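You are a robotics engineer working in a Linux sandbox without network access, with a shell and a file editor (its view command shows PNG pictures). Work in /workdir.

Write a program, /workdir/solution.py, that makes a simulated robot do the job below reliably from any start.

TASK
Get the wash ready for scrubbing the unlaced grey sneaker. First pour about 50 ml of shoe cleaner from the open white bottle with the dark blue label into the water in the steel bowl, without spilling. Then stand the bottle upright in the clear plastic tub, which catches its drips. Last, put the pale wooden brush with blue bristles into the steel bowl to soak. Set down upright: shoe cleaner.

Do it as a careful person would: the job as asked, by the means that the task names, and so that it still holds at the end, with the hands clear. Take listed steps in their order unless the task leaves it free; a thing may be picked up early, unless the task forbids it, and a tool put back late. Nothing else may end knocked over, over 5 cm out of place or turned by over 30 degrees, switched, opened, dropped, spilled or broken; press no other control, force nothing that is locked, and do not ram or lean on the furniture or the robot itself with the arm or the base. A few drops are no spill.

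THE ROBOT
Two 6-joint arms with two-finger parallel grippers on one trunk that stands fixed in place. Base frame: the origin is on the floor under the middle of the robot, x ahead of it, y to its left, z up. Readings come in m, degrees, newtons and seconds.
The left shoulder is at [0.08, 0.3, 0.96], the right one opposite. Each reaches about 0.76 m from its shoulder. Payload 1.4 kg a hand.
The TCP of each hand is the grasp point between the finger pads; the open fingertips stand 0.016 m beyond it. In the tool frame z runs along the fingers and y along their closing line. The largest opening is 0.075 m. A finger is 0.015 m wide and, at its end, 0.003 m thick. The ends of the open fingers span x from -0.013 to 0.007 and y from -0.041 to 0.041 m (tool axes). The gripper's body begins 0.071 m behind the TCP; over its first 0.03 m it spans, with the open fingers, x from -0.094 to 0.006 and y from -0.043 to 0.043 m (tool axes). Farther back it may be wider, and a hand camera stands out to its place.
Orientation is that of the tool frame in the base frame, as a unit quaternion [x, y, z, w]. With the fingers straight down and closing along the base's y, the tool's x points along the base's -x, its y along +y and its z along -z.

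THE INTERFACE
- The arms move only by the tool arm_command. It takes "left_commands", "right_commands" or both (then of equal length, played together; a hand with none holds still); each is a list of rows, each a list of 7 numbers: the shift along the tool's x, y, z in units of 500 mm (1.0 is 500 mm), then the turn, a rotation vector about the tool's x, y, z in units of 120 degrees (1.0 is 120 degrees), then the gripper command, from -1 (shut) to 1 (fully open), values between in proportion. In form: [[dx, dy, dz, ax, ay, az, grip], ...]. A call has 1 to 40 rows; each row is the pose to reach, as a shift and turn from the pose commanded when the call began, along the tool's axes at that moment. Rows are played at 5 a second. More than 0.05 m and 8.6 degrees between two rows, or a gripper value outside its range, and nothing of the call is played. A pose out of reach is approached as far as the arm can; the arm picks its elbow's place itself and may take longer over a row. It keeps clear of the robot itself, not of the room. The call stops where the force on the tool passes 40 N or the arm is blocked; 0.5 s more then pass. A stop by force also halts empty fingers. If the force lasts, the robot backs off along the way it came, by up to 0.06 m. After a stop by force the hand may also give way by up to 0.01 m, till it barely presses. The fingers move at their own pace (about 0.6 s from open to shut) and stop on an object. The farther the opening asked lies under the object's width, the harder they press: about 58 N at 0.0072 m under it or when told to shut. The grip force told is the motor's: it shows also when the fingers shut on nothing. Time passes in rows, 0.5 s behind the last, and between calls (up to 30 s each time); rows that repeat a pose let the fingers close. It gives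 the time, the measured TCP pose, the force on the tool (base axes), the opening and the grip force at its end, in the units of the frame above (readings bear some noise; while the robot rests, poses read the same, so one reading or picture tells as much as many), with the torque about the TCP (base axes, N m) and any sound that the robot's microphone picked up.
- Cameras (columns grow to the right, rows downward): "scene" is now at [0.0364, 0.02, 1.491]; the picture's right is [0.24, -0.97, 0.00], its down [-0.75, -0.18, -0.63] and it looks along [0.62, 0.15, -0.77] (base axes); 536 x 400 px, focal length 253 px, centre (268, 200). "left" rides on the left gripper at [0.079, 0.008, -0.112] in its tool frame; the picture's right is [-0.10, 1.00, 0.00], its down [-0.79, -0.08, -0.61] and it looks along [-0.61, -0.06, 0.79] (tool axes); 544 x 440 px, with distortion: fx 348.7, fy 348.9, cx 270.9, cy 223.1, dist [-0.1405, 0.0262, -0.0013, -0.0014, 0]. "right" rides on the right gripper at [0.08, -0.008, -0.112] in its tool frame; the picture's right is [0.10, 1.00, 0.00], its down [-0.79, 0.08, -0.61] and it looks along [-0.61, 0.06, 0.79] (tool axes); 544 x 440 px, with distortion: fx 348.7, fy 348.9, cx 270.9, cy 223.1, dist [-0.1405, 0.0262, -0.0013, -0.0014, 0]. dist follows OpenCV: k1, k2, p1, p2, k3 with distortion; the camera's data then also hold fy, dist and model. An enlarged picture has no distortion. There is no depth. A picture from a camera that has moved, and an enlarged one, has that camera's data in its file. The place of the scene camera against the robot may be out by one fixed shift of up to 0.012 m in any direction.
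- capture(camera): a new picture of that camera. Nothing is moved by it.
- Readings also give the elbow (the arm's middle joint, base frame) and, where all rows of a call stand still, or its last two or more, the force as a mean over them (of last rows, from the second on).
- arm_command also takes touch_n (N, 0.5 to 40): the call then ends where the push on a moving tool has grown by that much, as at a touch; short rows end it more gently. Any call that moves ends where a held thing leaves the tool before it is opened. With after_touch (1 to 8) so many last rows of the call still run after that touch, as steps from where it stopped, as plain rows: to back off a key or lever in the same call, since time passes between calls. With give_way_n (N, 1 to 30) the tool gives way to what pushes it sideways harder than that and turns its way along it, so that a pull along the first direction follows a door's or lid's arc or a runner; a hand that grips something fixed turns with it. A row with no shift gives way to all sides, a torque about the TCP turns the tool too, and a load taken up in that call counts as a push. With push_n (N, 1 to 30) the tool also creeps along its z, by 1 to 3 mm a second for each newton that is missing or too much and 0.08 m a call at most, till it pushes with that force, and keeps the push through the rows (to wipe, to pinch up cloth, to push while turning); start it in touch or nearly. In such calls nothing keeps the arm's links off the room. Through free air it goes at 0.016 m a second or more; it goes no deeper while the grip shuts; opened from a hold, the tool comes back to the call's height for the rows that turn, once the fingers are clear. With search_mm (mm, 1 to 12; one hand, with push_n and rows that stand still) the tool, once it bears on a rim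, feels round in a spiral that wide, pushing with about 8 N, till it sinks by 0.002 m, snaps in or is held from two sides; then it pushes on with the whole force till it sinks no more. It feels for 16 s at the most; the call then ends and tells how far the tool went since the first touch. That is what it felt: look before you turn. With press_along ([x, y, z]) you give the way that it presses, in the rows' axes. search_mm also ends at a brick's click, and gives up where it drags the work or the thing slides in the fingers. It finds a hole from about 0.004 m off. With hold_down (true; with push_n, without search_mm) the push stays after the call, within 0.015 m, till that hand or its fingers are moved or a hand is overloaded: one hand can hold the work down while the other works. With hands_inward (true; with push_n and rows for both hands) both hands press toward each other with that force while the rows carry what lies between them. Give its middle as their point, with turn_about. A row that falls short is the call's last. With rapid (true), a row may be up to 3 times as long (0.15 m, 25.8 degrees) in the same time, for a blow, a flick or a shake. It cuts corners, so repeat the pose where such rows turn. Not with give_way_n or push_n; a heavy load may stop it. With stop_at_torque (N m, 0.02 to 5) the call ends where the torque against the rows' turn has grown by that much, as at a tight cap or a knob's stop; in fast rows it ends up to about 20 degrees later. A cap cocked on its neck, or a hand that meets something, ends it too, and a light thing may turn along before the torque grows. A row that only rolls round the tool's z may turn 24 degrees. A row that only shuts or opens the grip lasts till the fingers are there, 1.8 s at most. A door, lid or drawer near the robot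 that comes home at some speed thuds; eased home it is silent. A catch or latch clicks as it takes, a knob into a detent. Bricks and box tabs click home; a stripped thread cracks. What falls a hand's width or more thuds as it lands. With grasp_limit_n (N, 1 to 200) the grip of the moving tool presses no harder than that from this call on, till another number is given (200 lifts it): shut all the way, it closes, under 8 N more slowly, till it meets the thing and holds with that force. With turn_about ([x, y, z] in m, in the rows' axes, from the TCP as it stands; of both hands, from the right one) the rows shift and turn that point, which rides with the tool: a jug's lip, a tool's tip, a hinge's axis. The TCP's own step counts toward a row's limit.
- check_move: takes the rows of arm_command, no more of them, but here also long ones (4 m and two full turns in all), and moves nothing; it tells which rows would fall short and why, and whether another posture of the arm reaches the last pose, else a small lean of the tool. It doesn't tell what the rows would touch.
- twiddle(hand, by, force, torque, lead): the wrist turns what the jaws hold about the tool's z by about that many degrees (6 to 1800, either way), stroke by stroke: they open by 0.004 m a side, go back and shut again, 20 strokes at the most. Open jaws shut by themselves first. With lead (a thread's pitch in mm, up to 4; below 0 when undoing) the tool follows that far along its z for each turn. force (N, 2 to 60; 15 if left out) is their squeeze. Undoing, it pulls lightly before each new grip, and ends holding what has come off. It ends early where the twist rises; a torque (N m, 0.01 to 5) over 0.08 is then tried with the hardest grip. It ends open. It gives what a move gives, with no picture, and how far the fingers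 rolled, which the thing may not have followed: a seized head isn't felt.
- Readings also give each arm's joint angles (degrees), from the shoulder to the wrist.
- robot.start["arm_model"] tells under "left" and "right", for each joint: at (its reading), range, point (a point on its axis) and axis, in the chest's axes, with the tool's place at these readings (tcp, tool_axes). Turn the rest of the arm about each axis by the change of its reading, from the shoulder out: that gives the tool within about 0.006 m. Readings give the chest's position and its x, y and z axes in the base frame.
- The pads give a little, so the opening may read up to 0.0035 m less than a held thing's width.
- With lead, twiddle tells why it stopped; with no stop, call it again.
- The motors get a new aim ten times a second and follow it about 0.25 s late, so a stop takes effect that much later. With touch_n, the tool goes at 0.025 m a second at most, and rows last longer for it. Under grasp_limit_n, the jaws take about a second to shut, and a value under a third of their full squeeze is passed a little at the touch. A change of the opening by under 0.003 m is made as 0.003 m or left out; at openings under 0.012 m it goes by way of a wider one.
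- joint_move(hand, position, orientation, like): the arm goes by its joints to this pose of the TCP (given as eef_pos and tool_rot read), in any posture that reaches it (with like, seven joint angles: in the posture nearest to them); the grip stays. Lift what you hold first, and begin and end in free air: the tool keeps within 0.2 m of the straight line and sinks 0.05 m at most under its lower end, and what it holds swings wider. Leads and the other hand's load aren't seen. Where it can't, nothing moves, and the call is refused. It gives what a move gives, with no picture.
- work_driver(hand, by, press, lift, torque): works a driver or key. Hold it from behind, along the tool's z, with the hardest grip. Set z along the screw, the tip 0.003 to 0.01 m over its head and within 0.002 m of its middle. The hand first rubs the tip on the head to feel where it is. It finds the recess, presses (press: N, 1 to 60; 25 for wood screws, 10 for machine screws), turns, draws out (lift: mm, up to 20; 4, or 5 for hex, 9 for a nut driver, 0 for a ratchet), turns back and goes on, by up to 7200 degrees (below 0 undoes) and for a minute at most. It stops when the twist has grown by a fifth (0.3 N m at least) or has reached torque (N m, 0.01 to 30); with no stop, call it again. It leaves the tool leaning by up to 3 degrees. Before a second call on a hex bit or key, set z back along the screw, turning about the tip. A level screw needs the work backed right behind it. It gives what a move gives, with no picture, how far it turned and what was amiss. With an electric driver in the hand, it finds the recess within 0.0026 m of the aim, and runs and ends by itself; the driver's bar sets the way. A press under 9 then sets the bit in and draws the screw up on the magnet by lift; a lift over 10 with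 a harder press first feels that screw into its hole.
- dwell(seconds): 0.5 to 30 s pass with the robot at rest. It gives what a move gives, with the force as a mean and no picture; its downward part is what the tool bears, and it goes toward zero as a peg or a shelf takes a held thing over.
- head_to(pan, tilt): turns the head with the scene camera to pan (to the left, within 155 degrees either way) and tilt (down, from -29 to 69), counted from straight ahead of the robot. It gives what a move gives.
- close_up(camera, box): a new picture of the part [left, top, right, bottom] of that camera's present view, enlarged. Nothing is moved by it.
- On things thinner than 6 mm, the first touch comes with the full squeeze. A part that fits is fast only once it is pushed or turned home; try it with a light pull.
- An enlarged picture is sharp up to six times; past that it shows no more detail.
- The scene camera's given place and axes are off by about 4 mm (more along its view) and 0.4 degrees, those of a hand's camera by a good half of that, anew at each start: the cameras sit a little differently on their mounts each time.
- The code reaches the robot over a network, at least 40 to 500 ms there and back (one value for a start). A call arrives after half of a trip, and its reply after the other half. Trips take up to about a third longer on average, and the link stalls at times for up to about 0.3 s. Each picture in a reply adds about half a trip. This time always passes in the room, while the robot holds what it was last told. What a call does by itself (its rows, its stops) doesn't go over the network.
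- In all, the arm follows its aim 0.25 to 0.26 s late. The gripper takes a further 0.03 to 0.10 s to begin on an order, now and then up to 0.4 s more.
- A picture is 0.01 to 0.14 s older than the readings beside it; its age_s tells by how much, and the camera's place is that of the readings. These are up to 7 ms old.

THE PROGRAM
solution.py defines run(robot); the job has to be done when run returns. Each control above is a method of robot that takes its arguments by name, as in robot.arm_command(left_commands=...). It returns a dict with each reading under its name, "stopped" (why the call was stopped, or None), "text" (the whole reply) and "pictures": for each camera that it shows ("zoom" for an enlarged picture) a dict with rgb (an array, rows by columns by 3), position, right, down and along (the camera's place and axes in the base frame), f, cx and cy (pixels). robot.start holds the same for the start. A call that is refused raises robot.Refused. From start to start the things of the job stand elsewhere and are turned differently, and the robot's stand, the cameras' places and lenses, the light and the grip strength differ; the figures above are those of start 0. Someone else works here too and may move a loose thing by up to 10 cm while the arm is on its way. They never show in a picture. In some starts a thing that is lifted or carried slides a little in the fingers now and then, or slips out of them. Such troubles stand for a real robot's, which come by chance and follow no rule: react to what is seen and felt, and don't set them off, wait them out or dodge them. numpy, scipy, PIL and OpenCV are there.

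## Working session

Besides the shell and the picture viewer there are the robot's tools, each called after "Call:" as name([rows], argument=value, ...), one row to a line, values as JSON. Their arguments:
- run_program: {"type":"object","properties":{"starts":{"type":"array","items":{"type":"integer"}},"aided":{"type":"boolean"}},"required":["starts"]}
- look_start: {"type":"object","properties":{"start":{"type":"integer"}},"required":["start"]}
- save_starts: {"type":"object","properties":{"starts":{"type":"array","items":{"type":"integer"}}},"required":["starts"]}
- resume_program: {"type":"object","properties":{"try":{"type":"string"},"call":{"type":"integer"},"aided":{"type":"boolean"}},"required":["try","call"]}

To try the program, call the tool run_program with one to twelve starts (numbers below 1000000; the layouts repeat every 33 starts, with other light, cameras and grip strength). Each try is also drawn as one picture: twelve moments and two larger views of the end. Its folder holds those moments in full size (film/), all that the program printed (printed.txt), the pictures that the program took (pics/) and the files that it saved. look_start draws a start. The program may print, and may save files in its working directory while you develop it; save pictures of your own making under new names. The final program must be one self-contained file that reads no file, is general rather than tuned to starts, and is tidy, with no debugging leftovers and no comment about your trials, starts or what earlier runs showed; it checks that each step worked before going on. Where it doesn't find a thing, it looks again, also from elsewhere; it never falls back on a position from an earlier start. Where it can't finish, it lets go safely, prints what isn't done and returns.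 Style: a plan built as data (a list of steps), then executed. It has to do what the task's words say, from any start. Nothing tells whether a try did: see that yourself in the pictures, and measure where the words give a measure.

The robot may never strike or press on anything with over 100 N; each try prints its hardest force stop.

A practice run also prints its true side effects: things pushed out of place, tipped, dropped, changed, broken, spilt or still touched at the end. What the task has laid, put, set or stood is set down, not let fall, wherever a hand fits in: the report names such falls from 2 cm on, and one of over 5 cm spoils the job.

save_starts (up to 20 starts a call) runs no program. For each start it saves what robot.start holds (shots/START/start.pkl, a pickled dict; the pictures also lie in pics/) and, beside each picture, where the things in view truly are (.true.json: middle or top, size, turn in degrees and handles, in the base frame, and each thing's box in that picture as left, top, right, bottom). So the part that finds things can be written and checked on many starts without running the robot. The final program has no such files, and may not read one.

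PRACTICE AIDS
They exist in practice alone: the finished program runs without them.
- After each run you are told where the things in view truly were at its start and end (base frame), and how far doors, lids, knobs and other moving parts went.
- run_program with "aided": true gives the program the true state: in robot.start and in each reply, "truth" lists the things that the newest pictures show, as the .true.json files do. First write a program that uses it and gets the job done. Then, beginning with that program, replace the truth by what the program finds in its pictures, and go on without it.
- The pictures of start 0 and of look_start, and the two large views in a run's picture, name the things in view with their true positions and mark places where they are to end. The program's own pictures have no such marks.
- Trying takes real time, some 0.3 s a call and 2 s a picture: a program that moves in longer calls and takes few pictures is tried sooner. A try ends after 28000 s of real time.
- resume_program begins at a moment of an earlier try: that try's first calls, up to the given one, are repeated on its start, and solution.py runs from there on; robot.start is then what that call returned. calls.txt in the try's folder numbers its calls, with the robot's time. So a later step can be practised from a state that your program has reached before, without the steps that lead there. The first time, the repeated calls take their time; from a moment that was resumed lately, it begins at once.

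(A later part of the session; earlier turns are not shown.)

```bash
cd /workdir && sed -n 420,850p solution.py
```

```text
    def likeness(self, picture):
        pale = ramp(from_above(picture, self.height)[0], 0.0, 0.3)
        scores = []
        for yaw in self.yaws:
            out = box_distance(PATCH, yaw, self.length - 0.04, self.width - 0.04) - 0.02
            flange, outside, inside = (mean_over(pale, np.abs(out - at) < 0.005) for at in (-0.005, 0.009, -0.02))
            scores.append(flange - np.maximum(outside, inside))
        return scores

    def distance(self, points):
        return solid(box_distance(points - self.foot, self.yaw, self.length, self.width),
                     points[:, 2] - self.foot[2] - self.height)


class Brush(Thing):
    name, height, span, yaws = "brush", 0.044, 0.34, np.arange(0.0, 180.0, 10.0)
    length, width = 0.098, 0.041
    balls = np.array([[x, 0.0, 0.022, 0.022] for x in (-0.028, 0.0, 0.028)]
                     + [[x, y, z, 0.007] for x, y, z in product((-0.042, 0.042), (-0.0135, 0.0135), (0.007, 0.037))])
    weight, centre = 0.5, 0.03 * UP
    roll = 0.0    # degrees about its length, from standing on its bristles

    # about its middle: the upper and lower rims of its two parts, and balls that fill them
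    block = rounded_box(length, width, 0.0075, 0.0212), rounded_box(length, width, 0.0075, 0.0055)
    tuft = rounded_box(0.086, 0.034, 0.008, 0.005), rounded_box(0.09, 0.038, 0.008, -0.0195)
    block_balls = np.array([*product(np.linspace(-0.038, 0.038, 9), (-0.011, 0.0, 0.011), [0.013], [0.0085])])
    tuft_balls = np.array([*product(np.linspace(-0.038, 0.038, 9), (-0.011, 0.0, 0.011), [-0.013, -0.003], [0.0085])])

    @property
    def crisp(self):
        return 0.8 if self.roll else 1.0

    def lie(self):
        """The brush's middle over its foot, and its axes."""
        return (self.width if self.roll % 180.0 else self.height) / 2 * UP, turn([np.radians(self.roll), 0.0, 0.0])

    def outline(self, eye):
        middle, rot = self.lie()
        eye = (eye - middle) @ rot
        edges = silhouette(eye, *self.block, 0.5 * (LIGHT - BLUE))
        if self.roll:
            tuft = silhouette(eye, *self.tuft, 0.5 * BLUE)
            edges = np.vstack([edges[in_sight(eye, edges[:, 0], self.tuft_balls)],
                               tuft[in_sight(eye, tuft[:, 0], self.block_balls) & (tuft[:, 0, 2] < 0.0)]])
        edges[:, :2] = edges[:, :2] @ rot.T + middle
        return edges

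    def likeness(self, picture):
        _, blue, light = np.moveaxis([from_above(picture, height) for height in (0.01, 0.036)], 1, 0)
        wood = ramp(-blue, 0.08, 0.2) * ramp(blue, -0.9, -0.6) * ramp(light, 0.15, 0.4)
        bristles = ramp(blue, 0.5, 0.8) * ramp(-light, 0.0, 0.4)
        near = np.linalg.norm(PATCH, axis=-1) < 0.06
        both = ramp(np.minimum(mean_over(wood.mean(0), near), mean_over(bristles.mean(0), near)), 0.0, 0.02)
        body = (wood + bristles).min(0)
        outs = [box_distance(PATCH, yaw, self.length, self.width) for yaw in self.yaws]
        return [(mean_over(body, out < 0.0) - mean_over(body, np.abs(out - 0.014) < 0.008)) * (0.2 + 0.8 * both)
                for out in outs]

    def colour_shares(self, picture, place):
        """How much of a line round the block shows yellowish wood, and how much of one round the tips shows blue."""
        middle, rot = self.lie()
        lines = np.stack([self.block[0] * [0.95, 0.9, 0.7], self.tuft[1] * [1.0, 0.92, 0.75]]) @ rot.T + middle
        block, tips = picture.sample(picture.project(lines @ yawed(place.yaw).T + place.foot)) @ BLUE
        return (block < -0.08).mean(), (tips > 0.4).mean()

    def identify(self, picture, foot, yaw, screens):
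        """Of the ways that the brush can lie, keep the one whose outline and colours agree best."""
        kept, best, best_score = self.roll, None, 0.0
        overhead = unit(picture.eye - foot)[2] > 0.91    # so that the block may hide the bristles
        for self.roll in (0.0, 85.0, -85.0, 180.0):
            place = self.fit(picture, foot, yaw, screens, restarts=5)
            wood, blue = self.colour_shares(picture, place) if place else (0.0, 0.0)
            score = place.share + 0.3 * (wood + blue) if wood > 0.15 and (blue > 0.03 or overhead) else 0.0
            if score > best_score:
                kept, best, best_score = self.roll, place, score
        self.roll = kept
        return best

    def floats_in(self, bowl, picture):
        """Whether the brush's wood or bristles show on the water."""
        surface = np.vstack([arc(radius, 0.06, 0.0, 178.0, 60) for radius in np.linspace(0.01, 0.06, 11)]) + bowl.foot
        blue = picture.sample(picture.project(surface)[None])[0] @ BLUE
        return ((blue < -0.12) | (blue > 0.6)).mean() > 0.12

    distance = Tub.distance


# ---------------------------------------------------------------- the arms

JOINTS = [0, 1, 3, 4, 5, 6]
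SHOULDER, ELBOW, ROLL = np.eye(6)[[1, 2, 5]]
BEND = np.array([0.0, -0.5, 1.0, -0.5, 0.0, 0.0])                    # draws the hand in, keeping its height and pitch
ROLL_AXIS = np.array([-0.044, 0.0, 0.0])
MOTOR_GIVE = 1.0 / np.array([80.0, 80.0, 80.0, 10.0, 10.0, 10.0])    # rad per N m
LINK_GIVE = np.array([0.002, 0.002, 0.002, 0.008, 0.008, 0.008])     # rad per N m
FRICTION = np.radians([0.2, 0.75, 0.55, 0.6, 0.15, 0.15])            # half dead band
OFFSET_DOUBT = np.r_[np.radians([1.0, 1.5, 1.0, 1.3, 1.6, 2.2]), 0.008, 0.008, 0.004]
OFFSET_DRIFT = np.r_[np.radians([0.12, 0.15, 0.15, 0.3, 0.3, 0.3]), 0.0005, 0.0005, 0.0005]
STRAIGHTEST_ELBOW = np.radians(33.0)    # any straighter, and the hand strays from its readings
TIGHTEST_ELBOW = np.radians(152.0)      # any tighter, and the wrist nears the trunk
WIDEST = 0.075
DECK_FRONT, DECK_TOP = 0.165, 0.88      # the robot's own deck, and the posts on it that bear the arms
POST_RADIUS, POST_TOP = 0.065, 1.0

# The hand as balls (x, y, z, radius) in tool axes; a finger's y counts from its pad.
FINGER = np.array([[0.0, 0.002, 0.008, 0.009], [-0.006, 0.003, -0.008, 0.012], [-0.01, 0.006, -0.027, 0.016],
                   [0.0, 0.011, -0.052, 0.015], [-0.028, 0.011, -0.05, 0.015], [-0.054, 0.011, -0.058, 0.014],
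                   [-0.078, 0.011, -0.064, 0.014]])
PALM = np.array([[x, y, -0.088, 0.021] for x, y in product((-0.012, -0.044, -0.076), (-0.027, 0.0, 0.027))]
                + [[-0.044, 0.0, -0.115, 0.04], [-0.044, 0.0, -0.15, 0.038]])
CAMERA = np.array([[0.02, 0.0, -0.115, 0.01], [0.038, 0.0, -0.117, 0.01], [0.056, 0.0, -0.119, 0.01],
                   [0.088, 0.0, -0.122, 0.022]])

Hold = namedtuple("Hold", "thing foot rot width")    # a thing's pose in tool axes, and the fingers' opening


class Link:
    """The robot's controls, with the newest readings kept."""

    def __init__(self, robot):
        self.robot = robot
        self.readings = robot.start

    def call(self, control, **arguments):
        try:
            reply = getattr(self.robot, control)(**arguments)
        except self.robot.Refused as refusal:
            raise Trouble(f"{control} was refused: {refusal}") from refusal
        if "time" in reply:
            self.readings = reply
        return reply


class Arm:
    """One soft arm.

    Three sets of joint angles are told apart: those commanded, those the motors read
    (behind the command by friction and load), and those of the links (off the readings by
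    flex and by offsets that the hand's camera measures). Poses given and returned are the links'.
    """

    def __init__(self, link, side):
        self.link, self.side = link, side
        start = link.robot.start
        model, chest = start["arm_model"][side], np.array(start["chest position"])
        self.home = np.radians(model["at"])[JOINTS]
        self.limits = np.radians(model["range"])[JOINTS] + np.radians([3.0, -3.0])
        self.limits[2] = STRAIGHTEST_ELBOW, TIGHTEST_ELBOW
        self.pivots = np.array(model["point"])[JOINTS] + chest
        self.axes = unit(np.array(model["axis"])[JOINTS])
        self.home_tcp = np.array(model["tcp"]) + chest
        self.home_rot = Rotation.from_matrix(np.array(model["tool_axes"]).T).as_matrix()
        self.base = at_height(self.pivots[0], 0.0)
        self.command, self.grip, self.hold = self.home.copy(), 1.0, None
        self.adrift = False    # stopped, so that the commanded pose is not known
        self.way_back = []     # poses that take the empty hand out from among the things
        self.offsets = np.zeros(9)    # of each joint, then of the base against the scene camera
        self.offset_doubt = np.diag(OFFSET_DOUBT ** 2)
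        self.lag = np.r_[0.0, FRICTION, np.zeros(6)]    # load in N, each joint's friction, each joint's bias
        self.lag_doubt = np.diag(np.r_[0.0, 0.25 * FRICTION, 0.5 * FRICTION] ** 2)

    # readings

    def read(self, name):
        return self.link.readings[f"{self.side}_{name}"]

    @property
    def motors(self):
        return np.radians(self.read("joint angles"))[JOINTS]

    @property
    def joints(self):
        return self.motors + self.offsets[:6] + LINK_GIVE * self.lag[0] * self.levers(self.motors)

    @property
    def pose(self):
        return self.chain(self.joints)[:2]

    @property
    def gripping(self):
        return self.hold is not None and self.read("width") > self.hold.width - 0.012

    # shape

    def chain(self, joints):
        """TCP, tool axes, joint points and joint axes at these angles."""
        rot, shift = np.eye(3), self.offsets[6:]
        pivots, axes = np.empty((6, 3)), np.empty((6, 3))
        for i in range(6):
            pivots[i], axes[i] = rot @ self.pivots[i] + shift, rot @ self.axes[i]
            rot = rot @ turn(self.axes[i] * (joints[i] - self.home[i]))
            shift = pivots[i] - rot @ self.pivots[i]
        return rot @ self.home_tcp + shift, rot @ self.home_rot, pivots, axes

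    def solve(self, tcp, rot, joints=None):
        """Link angles for a pose, near the given ones; None if out of reach."""
        joints, worst = self.home if joints is None else joints, np.inf
        for count in range(30):
            now, now_rot, pivots, axes = self.chain(joints)
            miss = np.r_[tcp - now, 0.3 * cv2.Rodrigues(rot @ now_rot.T)[0].ravel()]
            if np.linalg.norm(miss) < 1e-4:
                return joints
            if count > 6 and np.linalg.norm(miss) > 0.97 * worst:
                break
            worst = np.linalg.norm(miss)
            jacobian = np.vstack([np.cross(axes, now - pivots).T, 0.3 * axes.T])
            step = jacobian.T @ np.linalg.solve(jacobian @ jacobian.T + 1e-6 * np.eye(6), miss)
            joints = np.clip(joints + step * min(1.0, 0.5 / np.abs(step).max()), *self.limits.T)
        return None

    def allowed(self, joints):
        """The nearest angles within the limits."""
        return np.clip(joints + BEND * max(0.0, STRAIGHTEST_ELBOW - joints @ ELBOW), *self.limits.T)

    def bearing(self, point):
        """Azimuth of a point from this arm's base."""
        return azimuth(point - self.base)

    def balls(self, joints, opening=WIDEST, camera=True):
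        """The hand and forearm as balls in the base frame."""
        tcp, rot, pivots, _ = self.chain(joints)
        finger = FINGER + [0.0, opening / 2, 0.0, 0.0]
        hand = np.vstack([finger, finger * [1, -1, 1, 1], PALM] + [CAMERA] * camera)
        links = np.vstack([np.linspace(pivots[2], pivots[3], 6), pivots[4]])
        return np.vstack([placed_balls(hand, tcp, rot), np.c_[links, np.full(7, 0.05)]])

    def held_pose(self, joints, hold=None):
        """Foot and axes of a held thing."""
        hold, (tcp, rot) = hold or self.hold, self.chain(joints)[:2]
        return tcp + rot @ hold.foot, rot @ hold.rot

    def from_body(self, points):
        """Distance of points from the robot's deck and from this arm's post."""
        out = np.linalg.norm((points - self.base)[:, :2], axis=1)
        return np.minimum(solid(points[:, 0] - DECK_FRONT, points[:, 2] - DECK_TOP),
                          solid(out - POST_RADIUS, points[:, 2] - POST_TOP))

    def clearance(self, path, things, hold=None):
        """The least gap along a path between the arm, with what it holds, and the things, the table or the robot."""
        balls = np.vstack([self.balls(joints, hold.width if hold else WIDEST) for joints in path])
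        gap = (balls[:, 2] - balls[:, 3]).min() - TABLE
        if hold:
            balls = np.vstack([balls] + [placed_balls(hold.thing.balls, *self.held_pose(j, hold)) for j in path])
        distances = [self.from_body] + [thing.distance for thing in things]
        return min([gap] + [(distance(balls[:, :3]) - balls[:, 3]).min() for distance in distances])

    def path_through(self, poses, joints=None, step=0.015):
        """Link angles along straight lines through poses, from the first of them; None if out of reach."""
        path = [self.solve(*poses[0], joints)]
        for (begin, begin_rot), (end, end_rot) in zip(poses, poses[1:]):
            spin = turn_between(begin_rot, end_rot)
            for part in eased(int(1.3 * max(np.linalg.norm(end - begin), 0.25 * np.linalg.norm(spin)) / step) + 2):
                if path[-1] is None:
                    return None
                path.append(self.solve(begin + (end - begin) * part, turn(spin * part) @ begin_rot, path[-1]))
        return None if path[-1] is None else path

    # the motors' lag

    def levers(self, joints):
        """Torque on each joint of one newton of load."""
        if self.hold is None:
            return np.zeros(6)
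        tcp, rot, pivots, axes = self.chain(joints)
        centre = tcp + rot @ (self.hold.foot + self.hold.rot @ self.hold.thing.centre)
        return (np.cross(centre - pivots, -UP) * axes).sum(1)

    def expect_load(self, weight, doubt=0.0):
        self.lag[0] = weight
        self.lag_doubt[0, :] = self.lag_doubt[:, 0] = 0.0
        self.lag_doubt[0, 0] = doubt ** 2

    def lag_terms(self, motors, ways):
        return np.c_[MOTOR_GIVE * self.levers(motors), -np.diag(ways), np.eye(6)]

    def resting(self, motors):
        """The command that bears the load at these angles and strains against nothing else."""
        return motors - self.lag_terms(motors, np.zeros(6)) @ self.lag

    def learn_lag(self, terms, seen):
        """Kalman update of the lag from the joints that have just moved."""
        moved = np.diag(terms[:, 1:7]) != 0
        terms, seen = terms[moved], seen[moved]
        self.lag_doubt[7:, 7:] += np.diag((0.15 * FRICTION) ** 2)
        # a commanded pose fixes the bend of a nearly straight arm poorly
        loose = 0.005 * BEND[moved] / np.sin(max(0.1, self.motors @ ELBOW - 0.24))
        noise = np.diag((0.12 * FRICTION[moved] + 0.001) ** 2) + np.outer(loose, loose)
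        gain = self.lag_doubt @ terms.T @ np.linalg.inv(terms @ self.lag_doubt @ terms.T + noise)
        self.lag += gain @ (seen - terms @ self.lag)
        self.lag_doubt -= gain @ terms @ self.lag_doubt

    # moving

    def send(self, commands):
        """Play commanded joint angles as rows."""
        steps, last = [], self.command
        for command in commands:
            (a, rot_a), (b, rot_b) = self.chain(last)[:2], self.chain(command)[:2]
            parts = 1 + int(max(np.linalg.norm(b - a) / 0.046, np.linalg.norm(turn_between(rot_a, rot_b)) / 0.14))
            steps += [last + (command - last) * (k + 1) / parts for k in range(parts)]
            last = command
        for chunk in np.array_split(np.array(steps), (len(steps) + 39) // 40):
            origin, frame = self.chain(self.command)[:2]
            rows = []
            for command in chunk:
                tcp, rot = self.chain(command)[:2]
                rows.append([*map(float, frame.T @ (tcp - origin) / 0.5),
                             *map(float, frame.T @ turn_between(frame, rot) / np.radians(120.0)), self.grip])
            self.adrift = True
            reply = self.link.call("arm_command", **{f"{self.side}_commands": rows})
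            if reply["stopped"] or "out of reach" in reply["text"]:
                raise Trouble(f"the {self.side} arm was stopped: {reply['stopped'] or 'it cannot get there'}")
            self.command, self.adrift = chunk[-1], False

    def follow(self, path, free=True):
        """Go through link angles, leading each motor by its expected lag.

        The last row drops the lead for friction, so that the joints rest without strain.
        Only a move through free air teaches anything about the lag.
        """
        commands, ways, turning = [], np.zeros(6), self.motors
        for joints in path:
            motors = joints - self.offsets[:6] - LINK_GIVE * self.lag[0] * self.levers(joints)
            going = np.abs(motors - turning) > 0.001
            ways = np.where(going, np.sign(motors - turning), ways)
            turning = np.where(going, motors, turning)
            terms = self.lag_terms(motors, ways)
            commands.append(motors - terms @ self.lag)
        self.send(commands + [commands[-1]] * 2 + [self.resting(motors)])
        if np.linalg.norm(self.chain(self.motors)[0] - self.chain(motors)[0]) > 0.035:
            self.adrift = True
            raise Trouble(f"the {self.side} arm does not follow")
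        if free:
            self.learn_lag(terms, self.motors - commands[-1])

    def reaching(self, *poses, step=0.015):
        """Link angles from here along straight lines through poses."""
        joints = self.allowed(self.joints)
        path = self.path_through([self.chain(joints)[:2], *poses], joints, step)
        if path is None:
            raise Trouble(f"the {self.side} arm cannot reach there")
        return path[1:]

    def move(self, *poses, speed=0.12, free=True):
        self.follow(self.reaching(*poses, step=speed / 5.0), free)

    def settle(self, tcp, rot, within, speed=0.06):
        """Go to a pose, and correct while the hand has come to rest too far from it."""
        for _ in range(3):
            if np.linalg.norm(self.pose[0] - tcp) > within:
                self.move((tcp, rot), speed=speed)

    def travel(self, pose, things):
        """Swing the empty hand to a pose, raising the shoulder as far as the things in between need."""
        start, goal = self.joints, self.solve(*pose)
        if goal is None:
            raise Trouble(f"the {self.side} arm cannot reach there")
        parts = eased(int(np.abs(goal - start).max() / 0.075) + 4)
        paths = [[start + (goal - start) * part - SHOULDER * lift * np.sin(np.pi * part) for part in parts]
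                 for lift in np.radians([0.0, 6.0, 12.0, 20.0, 30.0])]
        self.follow(max(paths, key=lambda path: min(self.clearance(path, things), 0.05)))

    def resume(self):
        """After a stop the commanded pose is unknown; an absolute move on the spot, or just above it, fixes it."""
        for lift in np.radians([0.0, 1.5, 3.0, 6.0]):
            self.command = self.allowed(self.resting(self.motors) - SHOULDER * lift)
            tcp, rot = self.chain(self.command)[:2]
            with suppress(Trouble):
                self.link.call("joint_move", hand=self.side, position=list(map(float, tcp - self.offsets[6:])),
                               orientation=list(map(float, Rotation.from_matrix(rot).as_quat())),
                               like=self.read("joint angles"))
                self.adrift = False
                return
        raise Trouble(f"the {self.side} arm cannot be moved")

    def roll(self, command, angles):
        """Roll the wrist alone, to the left, by each of some degrees from a command.

        A loaded hand that ends a call far below its aim counts as blocked, so the last row
        leaves half of the load to the joints' friction.
        """
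        commands = command - np.radians(angles)[:, None] * ROLL
        commands[-1] += 0.5 * MOTOR_GIVE * self.lag[0] * self.levers(self.motors)
        self.send(commands)

    def set_opening(self, opening):
        self.grip = float(2.0 * opening / WIDEST - 1.0)
        self.send([self.command] * 5)

    def unload(self, tcp, rot):
        """Head for a pose while ceasing to bear the load, which so sinks onto what is under it."""
        motors = self.reaching((tcp, rot))[-1] - self.offsets[:6]
        self.expect_load(0.0)
        self.send([*np.linspace(self.command, self.resting(motors), 9)[1:], self.resting(motors)])


# ---------------------------------------------------------------- seeing

WORK_AREA, WORK_SPAN = np.array([0.57, -0.02, TABLE + 0.05]), 0.74
HOLD_DOUBT = [0.002, 0.001, 0.002, 0.01, 0.012, 0.01]    # of a held thing's shift and turn, in tool axes
SLIDE_DOUBT = [0.005, 0.002, 0.005, 0.02, 0.1, 0.02]


def moved_in_hand(hold, shift, spin):
    return hold._replace(foot=turn(spin) @ hold.foot + shift, rot=turn(spin) @ hold.rot)


class Eyes:
    """Keeps the places of the things, and the arms' offsets, in step with the cameras."""

    def __init__(self, link, arms, things):
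        self.link, self.arms, self.things = link, arms, things
        self.view, self.raised = None, 0.0
        self.bare = np.zeros(GRID.shape[:2], bool)

    @property
    def standing(self):
        """The things that have been found and are in no hand."""
        held = [arm.hold.thing for arm in self.arms if arm.hold]
        return [thing for thing in self.things if thing.foot is not None and thing not in held]

    def screens(self, thing, looking=None):
        """Balls for all that may hide a thing."""
        margin = [0.0, 0.0, 0.0, 0.0 if looking else 0.003]
        balls = [arm.balls(arm.joints, arm.read("width"), arm is not looking) + margin for arm in self.arms]
        balls += [placed_balls(arm.hold.thing.balls, *arm.held_pose(arm.joints))
                  for arm in self.arms if arm.hold and arm.hold.thing is not thing]
        balls += [placed_balls(other.balls, other.foot, yawed(other.yaw))
                  for other in self.standing if other is not thing]
        return np.vstack(balls)
```

```bash
cd /workdir && sed -n 850,1250p solution.py
```

```text
    # the scene camera

    def face(self, pan):
        self.link.call("head_to", pan=pan, tilt=50.0)
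        self.view = Picture(self.link.call("capture", camera="scene")["pictures"]["scene"], np.zeros(3))

    def zoom(self, centre, span):
        """An enlarged picture, span metres high, round a point."""
        centre, size = centre - self.raised * UP, np.array(self.view.shades.shape[1::-1], float)
        half = size / 2 * min(1.0, self.view.focal[1] * span / ((centre - self.view.eye) @ self.view.axes[2]) / size[1])
        middle = np.clip(self.view.project(centre), half, size - half)
        reply = self.link.call("close_up", camera="scene", box=list(map(float, [*(middle - half), *(middle + half)])))
        return Picture(reply["pictures"]["zoom"], self.raised * UP)

    def close_look(self, thing, foot):
        return self.zoom(foot + thing.height / 2 * UP, thing.span)

    def calibrate(self, ruler):
        """Correct the scene camera's height from how large a thing of known size looks."""
        for foot, yaw in ruler.candidates(self.zoom(WORK_AREA, WORK_SPAN)):
            found = ruler.fit(self.close_look(ruler, foot), foot, yaw, self.screens(ruler), height_doubt=0.02)
            if found:
                self.raised += TABLE - found.foot[2]
                return

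    def locate(self, thing, picture):
        """Search a picture for a thing, and measure the likely places in close-ups."""
        for foot, yaw in thing.candidates(picture):
            found = thing.identify(self.close_look(thing, foot), foot, yaw, self.screens(thing))
            if found:
                thing.foot, thing.yaw, thing.measured = at_height(found.foot, TABLE), found.yaw, True
                return True
        return False

    def survey(self, things):
        """Look whether things are still where they were, and find those that are not; returns the latter.

        A thing that should show but does not is left without a place.
        """
        wide, changed = self.zoom(WORK_AREA, WORK_SPAN), []
        pale, blue, light = from_above(wide, 0.0)
        wood = (np.abs(pale) < 0.13) & (np.abs(blue) < 0.15) & (np.abs(light) < 0.6)
        self.bare |= wood & wide.shows(wide.project(GRID))
        for thing in things:
            foot, yaw, screens = thing.foot, thing.yaw, self.screens(thing)
            found = foot is not None and thing.measured and thing.fit(wide, foot, yaw, screens, search=16)
            if found and apart(found.foot, foot) < 0.007 and abs(found.yaw - yaw) < 6.0:
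                continue
            shown = 0.0 if foot is None else thing.edges(wide.eye, foot, yawed(yaw), screens)[2]
            if not self.locate(thing, wide) and shown > (0.7 if thing.measured else 0.5):
                thing.foot = None
            if foot is None or thing.foot is None or apart(thing.foot, foot) > 0.012:
                changed.append(thing)
        return changed

    def water(self, bowl):
        """Millilitres in the bowl, or None if they cannot be read where the bowl should be."""
        picture, screens = self.zoom(bowl.foot + 0.06 * UP, 0.21), self.screens(bowl)
        found = bowl.fit(picture, bowl.foot, 0.0, screens, height_doubt=0.02)
        return bowl.water(picture, found.foot, screens) if found and apart(found.foot, bowl.foot) < 0.015 else None

    def watch(self, arm):
        """Correct the arm's offsets from where the thing in its hand is seen, if it is."""
        joints, thing = arm.joints, arm.hold.thing
        foot, rot = arm.held_pose(joints)
        picture = self.close_look(thing, foot)
        edges, mixes, shown = thing.edges(picture.eye, foot, rot, self.screens(thing))

        def placed(x):
            new_foot, new_rot = arm.held_pose(joints + x[:6])
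            return edges @ rot @ new_rot.T + new_foot + x[6:]

        if shown > 0.3:
            doubt = arm.offset_doubt + np.diag((0.3 * OFFSET_DOUBT) ** 2)
            fit = fit_edges(picture, placed, mixes, doubt, 30, (12, 8, 5, 3, 3))
            if fit.fits.mean() > 0.5:
                arm.offsets, arm.offset_doubt = arm.offsets + fit.x, fit.doubt

    # the hands' cameras

    def through_hand(self, arm):
        tcp, rot = arm.pose
        rot = rot @ Rotation.from_quat(arm.read("tool_rot")).as_matrix().T
        data = self.link.call("capture", camera=arm.side)["pictures"][arm.side]
        return Picture(data, tcp - rot @ arm.read("eef_pos"), rot)

    def sight(self, arm, target):
        """Correct the arm's offsets and the target's place from its camera; False if the target is not there."""
        picture, things, joints, (seen_from, seen_rot) = self.through_hand(arm), self.standing, arm.joints, arm.pose
        parts = [thing.edges(picture.eye, thing.foot, yawed(thing.yaw), self.screens(thing, arm)) for thing in things]
        edges, mixes = np.vstack([part[0] for part in parts]), np.vstack([part[1] for part in parts])
        owner = np.repeat(np.arange(len(things)), [len(part[0]) for part in parts])
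        points, swing = edges + np.array([thing.foot for thing in things])[owner, None], np.cross(UP, edges)
        own = owner == things.index(target)

        def placed(x):
            tcp, rot = arm.chain(joints + x[:6])[:2]
            slack = x[9:].reshape(-1, 4)[owner, None]
            return (points + slack[..., :3] + slack[..., 3:] * swing - tcp - x[6:9]) @ rot @ seen_rot.T + seen_from

        for drift in (OFFSET_DRIFT, 0.6 * OFFSET_DOUBT):
            doubt = np.diag(np.r_[drift, [0.002, 0.002, 0.001, 0.015] * len(things)] ** 2)
            doubt[:9, :9] += arm.offset_doubt
            x, known, seen, fits = fit_edges(picture, placed, mixes, doubt, 60, (16, 12, 8, 5, 3, 3), restarts=7)
            plausible = x @ np.linalg.solve(doubt, x) < 35.0
            if plausible and fits[own].sum() >= max(20, 0.4 * target.crisp * seen[own].sum()):
                break
        else:
            return False
        arm.offsets, arm.offset_doubt = arm.offsets + x[:9], known[:9, :9]
        slack = x[9:].reshape(-1, 4)[things.index(target)]
        target.foot, target.yaw = target.foot + slack[:3], target.yaw + np.degrees(slack[3])
        return True

    def sight_held(self, arm):
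        """Measure how a held thing lies between the pads: as it did, or else slid down and pivoted."""
        picture, (tcp, rot), screens = self.through_hand(arm), arm.pose, self.screens(arm.hold.thing, arm)

        def refined(hold, doubt, *stage):
            """A hold laid on the picture, and by how many points it agrees more than not."""
            edges, mixes, _ = hold.thing.edges(picture.eye, tcp + rot @ hold.foot, rot @ hold.rot, screens)
            points = edges @ rot + hold.foot
            x, _, seen, fits = fit_edges(picture, lambda x: (points @ turn(x[3:]).T + x[:3]) @ rot.T + tcp,
                                         mixes, np.diag(doubt) ** 2, *stage)
            return moved_in_hand(hold, x[:3], x[3:]), 2 * fits.sum() - seen.sum()

        down = unit(-rot[2] * [1.0, 0.0, 1.0])
        guesses = [moved_in_hand(arm.hold, slide * down, [0.0, pivot, 0.0])
                   for slide, pivot in product(np.arange(-0.008, 0.041, 0.008), (-0.2, 0.0, 0.2))]
        slid = [refined(guess, SLIDE_DOUBT, 20, (12, 8, 5))[0] for guess in guesses]
        slid, agrees = max((refined(hold, HOLD_DOUBT, 0, (5, 3, 3)) for hold in slid), key=lambda pair: pair[1])
        still, still_agrees = refined(arm.hold, HOLD_DOUBT, 10, (8, 5, 3, 3))
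        if agrees > max(still_agrees + 15, 0):
            arm.hold = slid
        elif still_agrees > -10:
            arm.hold = still


# ---------------------------------------------------------------- choosing poses

# point: the TCP from the thing's foot, in base axes; short: how far the TCP may end from the thing's middle
Grasp = namedtuple("Grasp", "arm point rot width short")
ROOMY, TIGHT = 0.02, 0.004             # gaps to other things: ample, and the least allowed
FIRST_ROLL, LAST_ROLL = 45.0, 112.0    # degrees of wrist roll between which the pour takes place


def choose(options, gap_of, least=TIGHT):
    """Of (cost, option) pairs the one with most room for its cost, or None; costs count as lost gap."""
    best, best_score = None, -np.inf
    for cost, option in sorted(options, key=lambda pair: pair[0]):
        if ROOMY - cost <= best_score:
            break
        gap = gap_of(option)
        if gap >= least and min(gap, ROOMY) - cost > best_score:
            best, best_score = option, min(gap, ROOMY) - cost
    return best


def choose_grasp(options, gap_of, thing):
    """As choose, but shunning the ways in which the hand has failed to come in to the thing."""
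    def failures(grasp):
        return sum(failed.arm is grasp.arm and np.linalg.norm(turn_between(failed.rot, grasp.rot)) < 0.25
                   for failed in thing.failed_grasps)

    return choose([(cost + 0.004 * failures(grasp) ** 2, grasp) for cost, grasp in options], gap_of)


def gap_along(arm, poses, things, hold=None):
    """The least gap on straight lines through poses; minus infinity if they are too far out or too close in."""
    path = arm.path_through(poses, step=0.015 if hold else 0.04)
    if path is None or (path @ ELBOW).max() > TIGHTEST_ELBOW - np.radians(12.0):
        return -np.inf
    return arm.clearance(path, things, hold)


def raised(arm, pose, by, spare=0.0):
    """A pose higher up, drawn in toward the arm's base as far as is needed for so much bend to spare at the elbow."""
    def drawn_in(distance):
        return pose[0] + by * UP - distance * heading(arm.bearing(pose[0])), pose[1]

    def reached(distance):
        joints = arm.solve(*drawn_in(distance))
        return joints is not None and joints @ ELBOW > STRAIGHTEST_ELBOW + np.radians(spare)

    short, enough = 0.0, 0.0 if reached(0.0) else 0.1
    while enough - short > 0.001:
        middle = (short + enough) / 2
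        short, enough = (short, middle) if reached(middle) else (middle, enough)
    return drawn_in(enough)


def lifted(arm, pose, by):
    """A pose higher up, and not at full stretch, where the arm follows poorly."""
    return raised(arm, pose, by, spare=3.0)


def way_out(arm, pose):
    """From a grasp, the poses that take the open fingers off the thing and then well clear of it."""
    near, far = ((pose[0] - back * pose[1][:, 2], pose[1]) for back in (0.07, 0.12))
    return [lifted(arm, near, 0.0), lifted(arm, far, 0.05)]


def grasp_pose(grasp, thing):
    """The pose of a grasp, or as near to it as the arm reaches."""
    return raised(grasp.arm, (thing.foot + grasp.point, grasp.rot), 0.0)


def hold_at(pose, thing, width):
    """How a thing lies in a hand that shuts on it at this pose: as it stands, but centred between the pads."""
    tcp, rot = pose
    yaw = azimuth(np.cross(rot[:, 1], UP))
    if len(thing.yaws) > 1:
        yaw += (thing.yaw - yaw + 90.0) % 180.0 - 90.0
    aside = (at_height(thing.foot, tcp[2]) - tcp) @ rot[:, 1]
    return Hold(thing, (thing.foot - tcp) @ rot - [0.0, aside, 0.0], rot.T @ yawed(yaw), width)


def grasp_gap(grasp, thing, others, fully=True):
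    """Room for the open hand to come in to a grasp; unless it is to be reached fully, it may fall short."""
    if fully and grasp.arm.solve(thing.foot + grasp.point, grasp.rot) is None:
        return -np.inf
    pose = grasp_pose(grasp, thing)
    if apart(pose[0], thing.foot) > grasp.short:
        return -np.inf
    return gap_along(grasp.arm, [pose, *way_out(grasp.arm, pose)], others)


def standing_pose(arm, hold, foot, swing, tip=0.0):
    """The hand's pose that has a held thing at a place, the fingers swung from the arm's bearing.

    The thing is upright, or tipped by some degrees toward the arm, which then reaches farther.
    """
    rot = yawed(arm.bearing(foot) + swing) @ turn([0.0, -np.radians(tip), 0.0]) @ hold.rot.T
    return foot + 0.03 * np.radians(tip) * UP - rot @ hold.foot, rot


def set_down_poses(arm, hold, foot, others, over, tips=(0,)):
    """Poses so high over a place and on it, for standing a held thing there and backing away; or None."""
    def gap(pose):
        if arm.solve(pose[0] + over * UP, pose[1]) is None:
            return -np.inf
        return min(gap_along(arm, [pose, raised(arm, pose, over)], others, hold),
                   gap_along(arm, [pose, *way_out(arm, pose)], others))

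    pose = choose([(2e-4 * abs(swing) + 0.002 * tip, standing_pose(arm, hold, foot, swing, tip))
                   for swing, tip in product((0, -10, 10, -20, 20, -35, 35), tips)], gap)
    return pose and [raised(arm, pose, over), pose]


def tub_poses(arm, hold, tub, others):
    """Poses over the tub and in it, for standing the held bottle there; or None."""
    others = [thing for thing in others if thing is not tub]
    return set_down_poses(arm, hold, tub.foot + 0.003 * UP, others, over=0.06, tips=(0, 2, 4, 6))


def body_grasp(arm, bottle, others):
    """A side grasp for pouring, low enough in pitch for the stream to miss the fingers; or None."""
    grips, options = [(22.0, 0.108, 0.0), (17.0, 0.114, 0.003), (12.0, 0.12, 0.007)], []
    for (pitch, height, cost), swing in product(grips, (0, -10, 10, -20, 20, -30, 30)):
        rot = tool_axes(arm.bearing(bottle.foot) + swing, pitch)
        options.append((cost + 2e-4 * abs(swing), Grasp(arm, height * UP, rot, 0.061, 0.01)))
    return choose_grasp(options, lambda grasp: grasp_gap(grasp, bottle, others), bottle)


def neck_grasp(arms, bottle, others, tub=None):
    """A grasp of the neck, which reaches farther and keeps the hand above the other things; or None.

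    Given a tub, it is one from which that hand can stand the bottle there.
    """
    def gap(grasp):
        hold = hold_at(grasp_pose(grasp, bottle), bottle, grasp.width)
        suits = tub is None or tub_poses(grasp.arm, hold, tub, others)
        return grasp_gap(grasp, bottle, others, fully=False) if suits else -np.inf

    options = []
    for arm, pitch, swing in product(arms, (28, 20, 16, 13, 11, 9, 7, 4, 0, -5), (0, -15, 15)):
        rot = tool_axes(arm.bearing(bottle.foot) + swing, pitch)
        grasp = Grasp(arm, 0.18 * UP + 0.004 * at_height(rot[:, 2], 0.0), rot, 0.025, 0.022)
        short = apart(grasp_pose(grasp, bottle)[0], bottle.foot + grasp.point)
        options.append((2e-4 * (28 - pitch + abs(swing)) + 0.8 * short + 60.0 * short ** 2, grasp))
    return choose_grasp(options, gap, bottle)


def brush_grasp(arms, brush, others, bowl=None, offsets=(0.0,)):
    """A grasp across the brush's block, at one of some offsets from its middle; or None.

    Given a bowl, it is one from which that hand has room to lay the brush in.
    """
    def gap(grasp):
        room = grasp_gap(grasp, brush, others)
        if bowl is None or room < TIGHT:
            return room
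        poses = soaking_poses(grasp.arm, hold_at(grasp_pose(grasp, brush), brush, grasp.width), bowl, others)
        room_in_bowl = gap_along(grasp.arm, poses, others) if poses else 0.0
        return min(room, room_in_bowl) if room_in_bowl > 3 * TIGHT else -np.inf

    options, leans, skews = [], (0, -10, 10, -20, 20), (0, -12, 12)
    for arm, end, offset, pitch, lean, skew in product(arms, (0, 180), offsets, range(90, 30, -10), leans, skews):
        point = (0.028 if brush.roll else 0.036) * UP - offset * heading(brush.yaw + end)
        cost = 5e-5 * abs(pitch - 70) + 3e-4 * abs(lean) + 4e-4 * abs(skew) + 0.2 * offset
        cost += 0.025 * apart(arm.base, (bowl or brush).foot)
        rot = tool_axes(brush.yaw + end + skew, pitch, lean)
        options.append((cost, Grasp(arm, point, rot, brush.width, 0.015 + offset)))
    return choose_grasp(options, gap, brush)


def in_the_open(arm, others, by):
    """A pose so much higher, and as far aside as the held thing needs to get out from under the others."""
    def gap(pose):
        halfway = raised(arm, ((tcp + pose[0]) / 2, rot), 0.0)
        return gap_along(arm, [halfway, pose, lifted(arm, pose, 0.08)], others, arm.hold)

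    tcp, rot = arm.pose
    straight = lifted(arm, (tcp, rot), by)
    if gap(straight) > 0.01:
        return straight
    options = [(0.003 + 0.1 * aside, lifted(arm, (tcp + aside * heading(angle), rot), by))
               for aside, angle in product((0.015, 0.03, 0.045), range(0, 360, 30))]
    return choose([(0.0, straight)] + options, gap, least=-ROOMY) or straight


def carrying_poses(arm, goal, others):
    """The way for a held thing to a pose, no higher than the things in between need; or None."""
    start = in_the_open(arm, others, 0.0)
    above_goal = start[0][2] - goal[0][2]
    options = [(0.08 * by, [start, lifted(arm, start, by), raised(arm, goal, max(0.0, above_goal + by)), goal])
               for by in (0.0, 0.02, 0.04, 0.065, 0.09, 0.12)]
    return choose(options, lambda poses: gap_along(arm, poses, others, arm.hold), least=0.0)


def free_places(bare, thing, others):
    """Places on bare table with room for a thing."""
    room = cv2.distanceTransform(cv2.medianBlur(np.uint8(bare), 3), cv2.DIST_L2, 5) * CELL
    reach = (np.linalg.norm(thing.balls[:, :2], axis=1) + thing.balls[:, 3]).max()
    places = GRID[::5, ::5][room[::5, ::5] > reach + 0.008]
    for other in others:
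        places = places[other.distance(places + 0.7 * other.height * UP) > reach + 0.03]
    return places


def inland_pose(arm, bare, others):
    """A pose as low as this one that has the held thing far from the table's edge and the others; or None."""
    def cost(shift):
        inland = cv2.pointPolygonTest(table, tuple((foot + shift)[:2]), True)
        room = min(thing.distance((foot + shift)[None])[0] for thing in others)
        return 0.1 * max(0.0, 0.18 - inland) + 0.05 * max(0.0, 0.1 - room) + 0.02 * np.linalg.norm(shift)

    start, foot = lifted(arm, arm.pose, 0.0), arm.held_pose(arm.joints)[0]
    table = cv2.convexHull(np.float32(GRID[cv2.medianBlur(np.uint8(bare), 15) > 0, :2]))
    shifts = [0.0 * UP] + [far * heading(angle) for far in (0.03, 0.06, 0.09, 0.12) for angle in range(0, 360, 20)]
    options = [(cost(shift), lifted(arm, (start[0] + shift, start[1]), 0.0)) for shift in shifts]
    return choose(options, lambda pose: gap_along(arm, [start, pose], others, arm.hold), least=0.012)


def rolled(pose, degrees):
    """A pose after rolling the wrist alone, to the left."""
    rot = pose[1] @ yawed(-degrees)
    return pose[0] + pose[1] @ ROLL_AXIS - rot @ ROLL_AXIS, rot


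def pouring_poses(arm, hold, bowl, others):
    """The way from upright beside the bowl to where rolling the wrist alone pours into it; or None."""
    def gap(poses):
        rolls = np.linspace(0.0, LAST_ROLL - FIRST_ROLL, 4)[1:]
        return gap_along(arm, poses + [rolled(poses[-1], roll) for roll in rolls], others, hold)

    mouth = hold.foot + hold.thing.height * hold.rot[:, 2]
    options = []
    for swing, short, higher in product((0, -10, 10, -20, 20), (0.0, 0.015, 0.03), (0.0, 0.01, 0.022)):
        towards = arm.bearing(bowl.foot) + swing
        rot, left = tool_axes(towards, 0.0, -90.0), heading(towards + 90.0)
        aim = bowl.foot + (0.175 + higher) * UP - 0.018 * left - short * heading(towards)
        leaning = rolled((aim - rot @ mouth, rot), FIRST_ROLL - 90.0)
        upright = lifted(arm, standing_pose(arm, hold, at_height(aim - 0.11 * left, TABLE), 0.0), 0.11)
        cost = 2e-4 * abs(swing) + 0.3 * short + 0.6 * higher
        options.append((cost, [upright, lifted(arm, leaning, 0.025), leaning]))
    return choose(options, gap)


def soaking_poses(arm, hold, bowl, others):
    """Poses over the bowl and in it, with the held brush just afloat and as level as the reach allows; or None."""
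    def gap(pose):
        return -np.inf if arm.solve(*pose) is None else gap_along(arm, [pose, raised(arm, pose, 0.1)], others)

    bearing, options = arm.bearing(bowl.foot), []
    for steeper, short, swing in product((0, 10, -10, 20, -20), (0.0, 0.008), (0, -25, 25)):
        lie = yawed(bearing + swing) @ turn([0.0, np.radians(steeper), 0.0])
        middle = bowl.foot + (bowl.level + 0.008 + 0.03 * abs(lie[2, 0])) * UP - short * heading(bearing)
        foot = middle - hold.thing.height / 2 * lie[:, 2]
        rot = lie @ hold.rot.T
        options.append((1e-4 * abs(swing) + 3e-4 * abs(steeper) + 0.4 * short, (foot - rot @ hold.foot, rot)))
    pose = choose(options, gap)
    return pose and [raised(arm, pose, 0.1), pose]


# ---------------------------------------------------------------- the job

# back: how many steps to go back after trouble; needless: tells when the step can be left out
Step = namedtuple("Step", "goal action arguments back needless", defaults=((), 0, lambda: False))
MOST_TROUBLES, MOST_REPEATS = 20, 7
```

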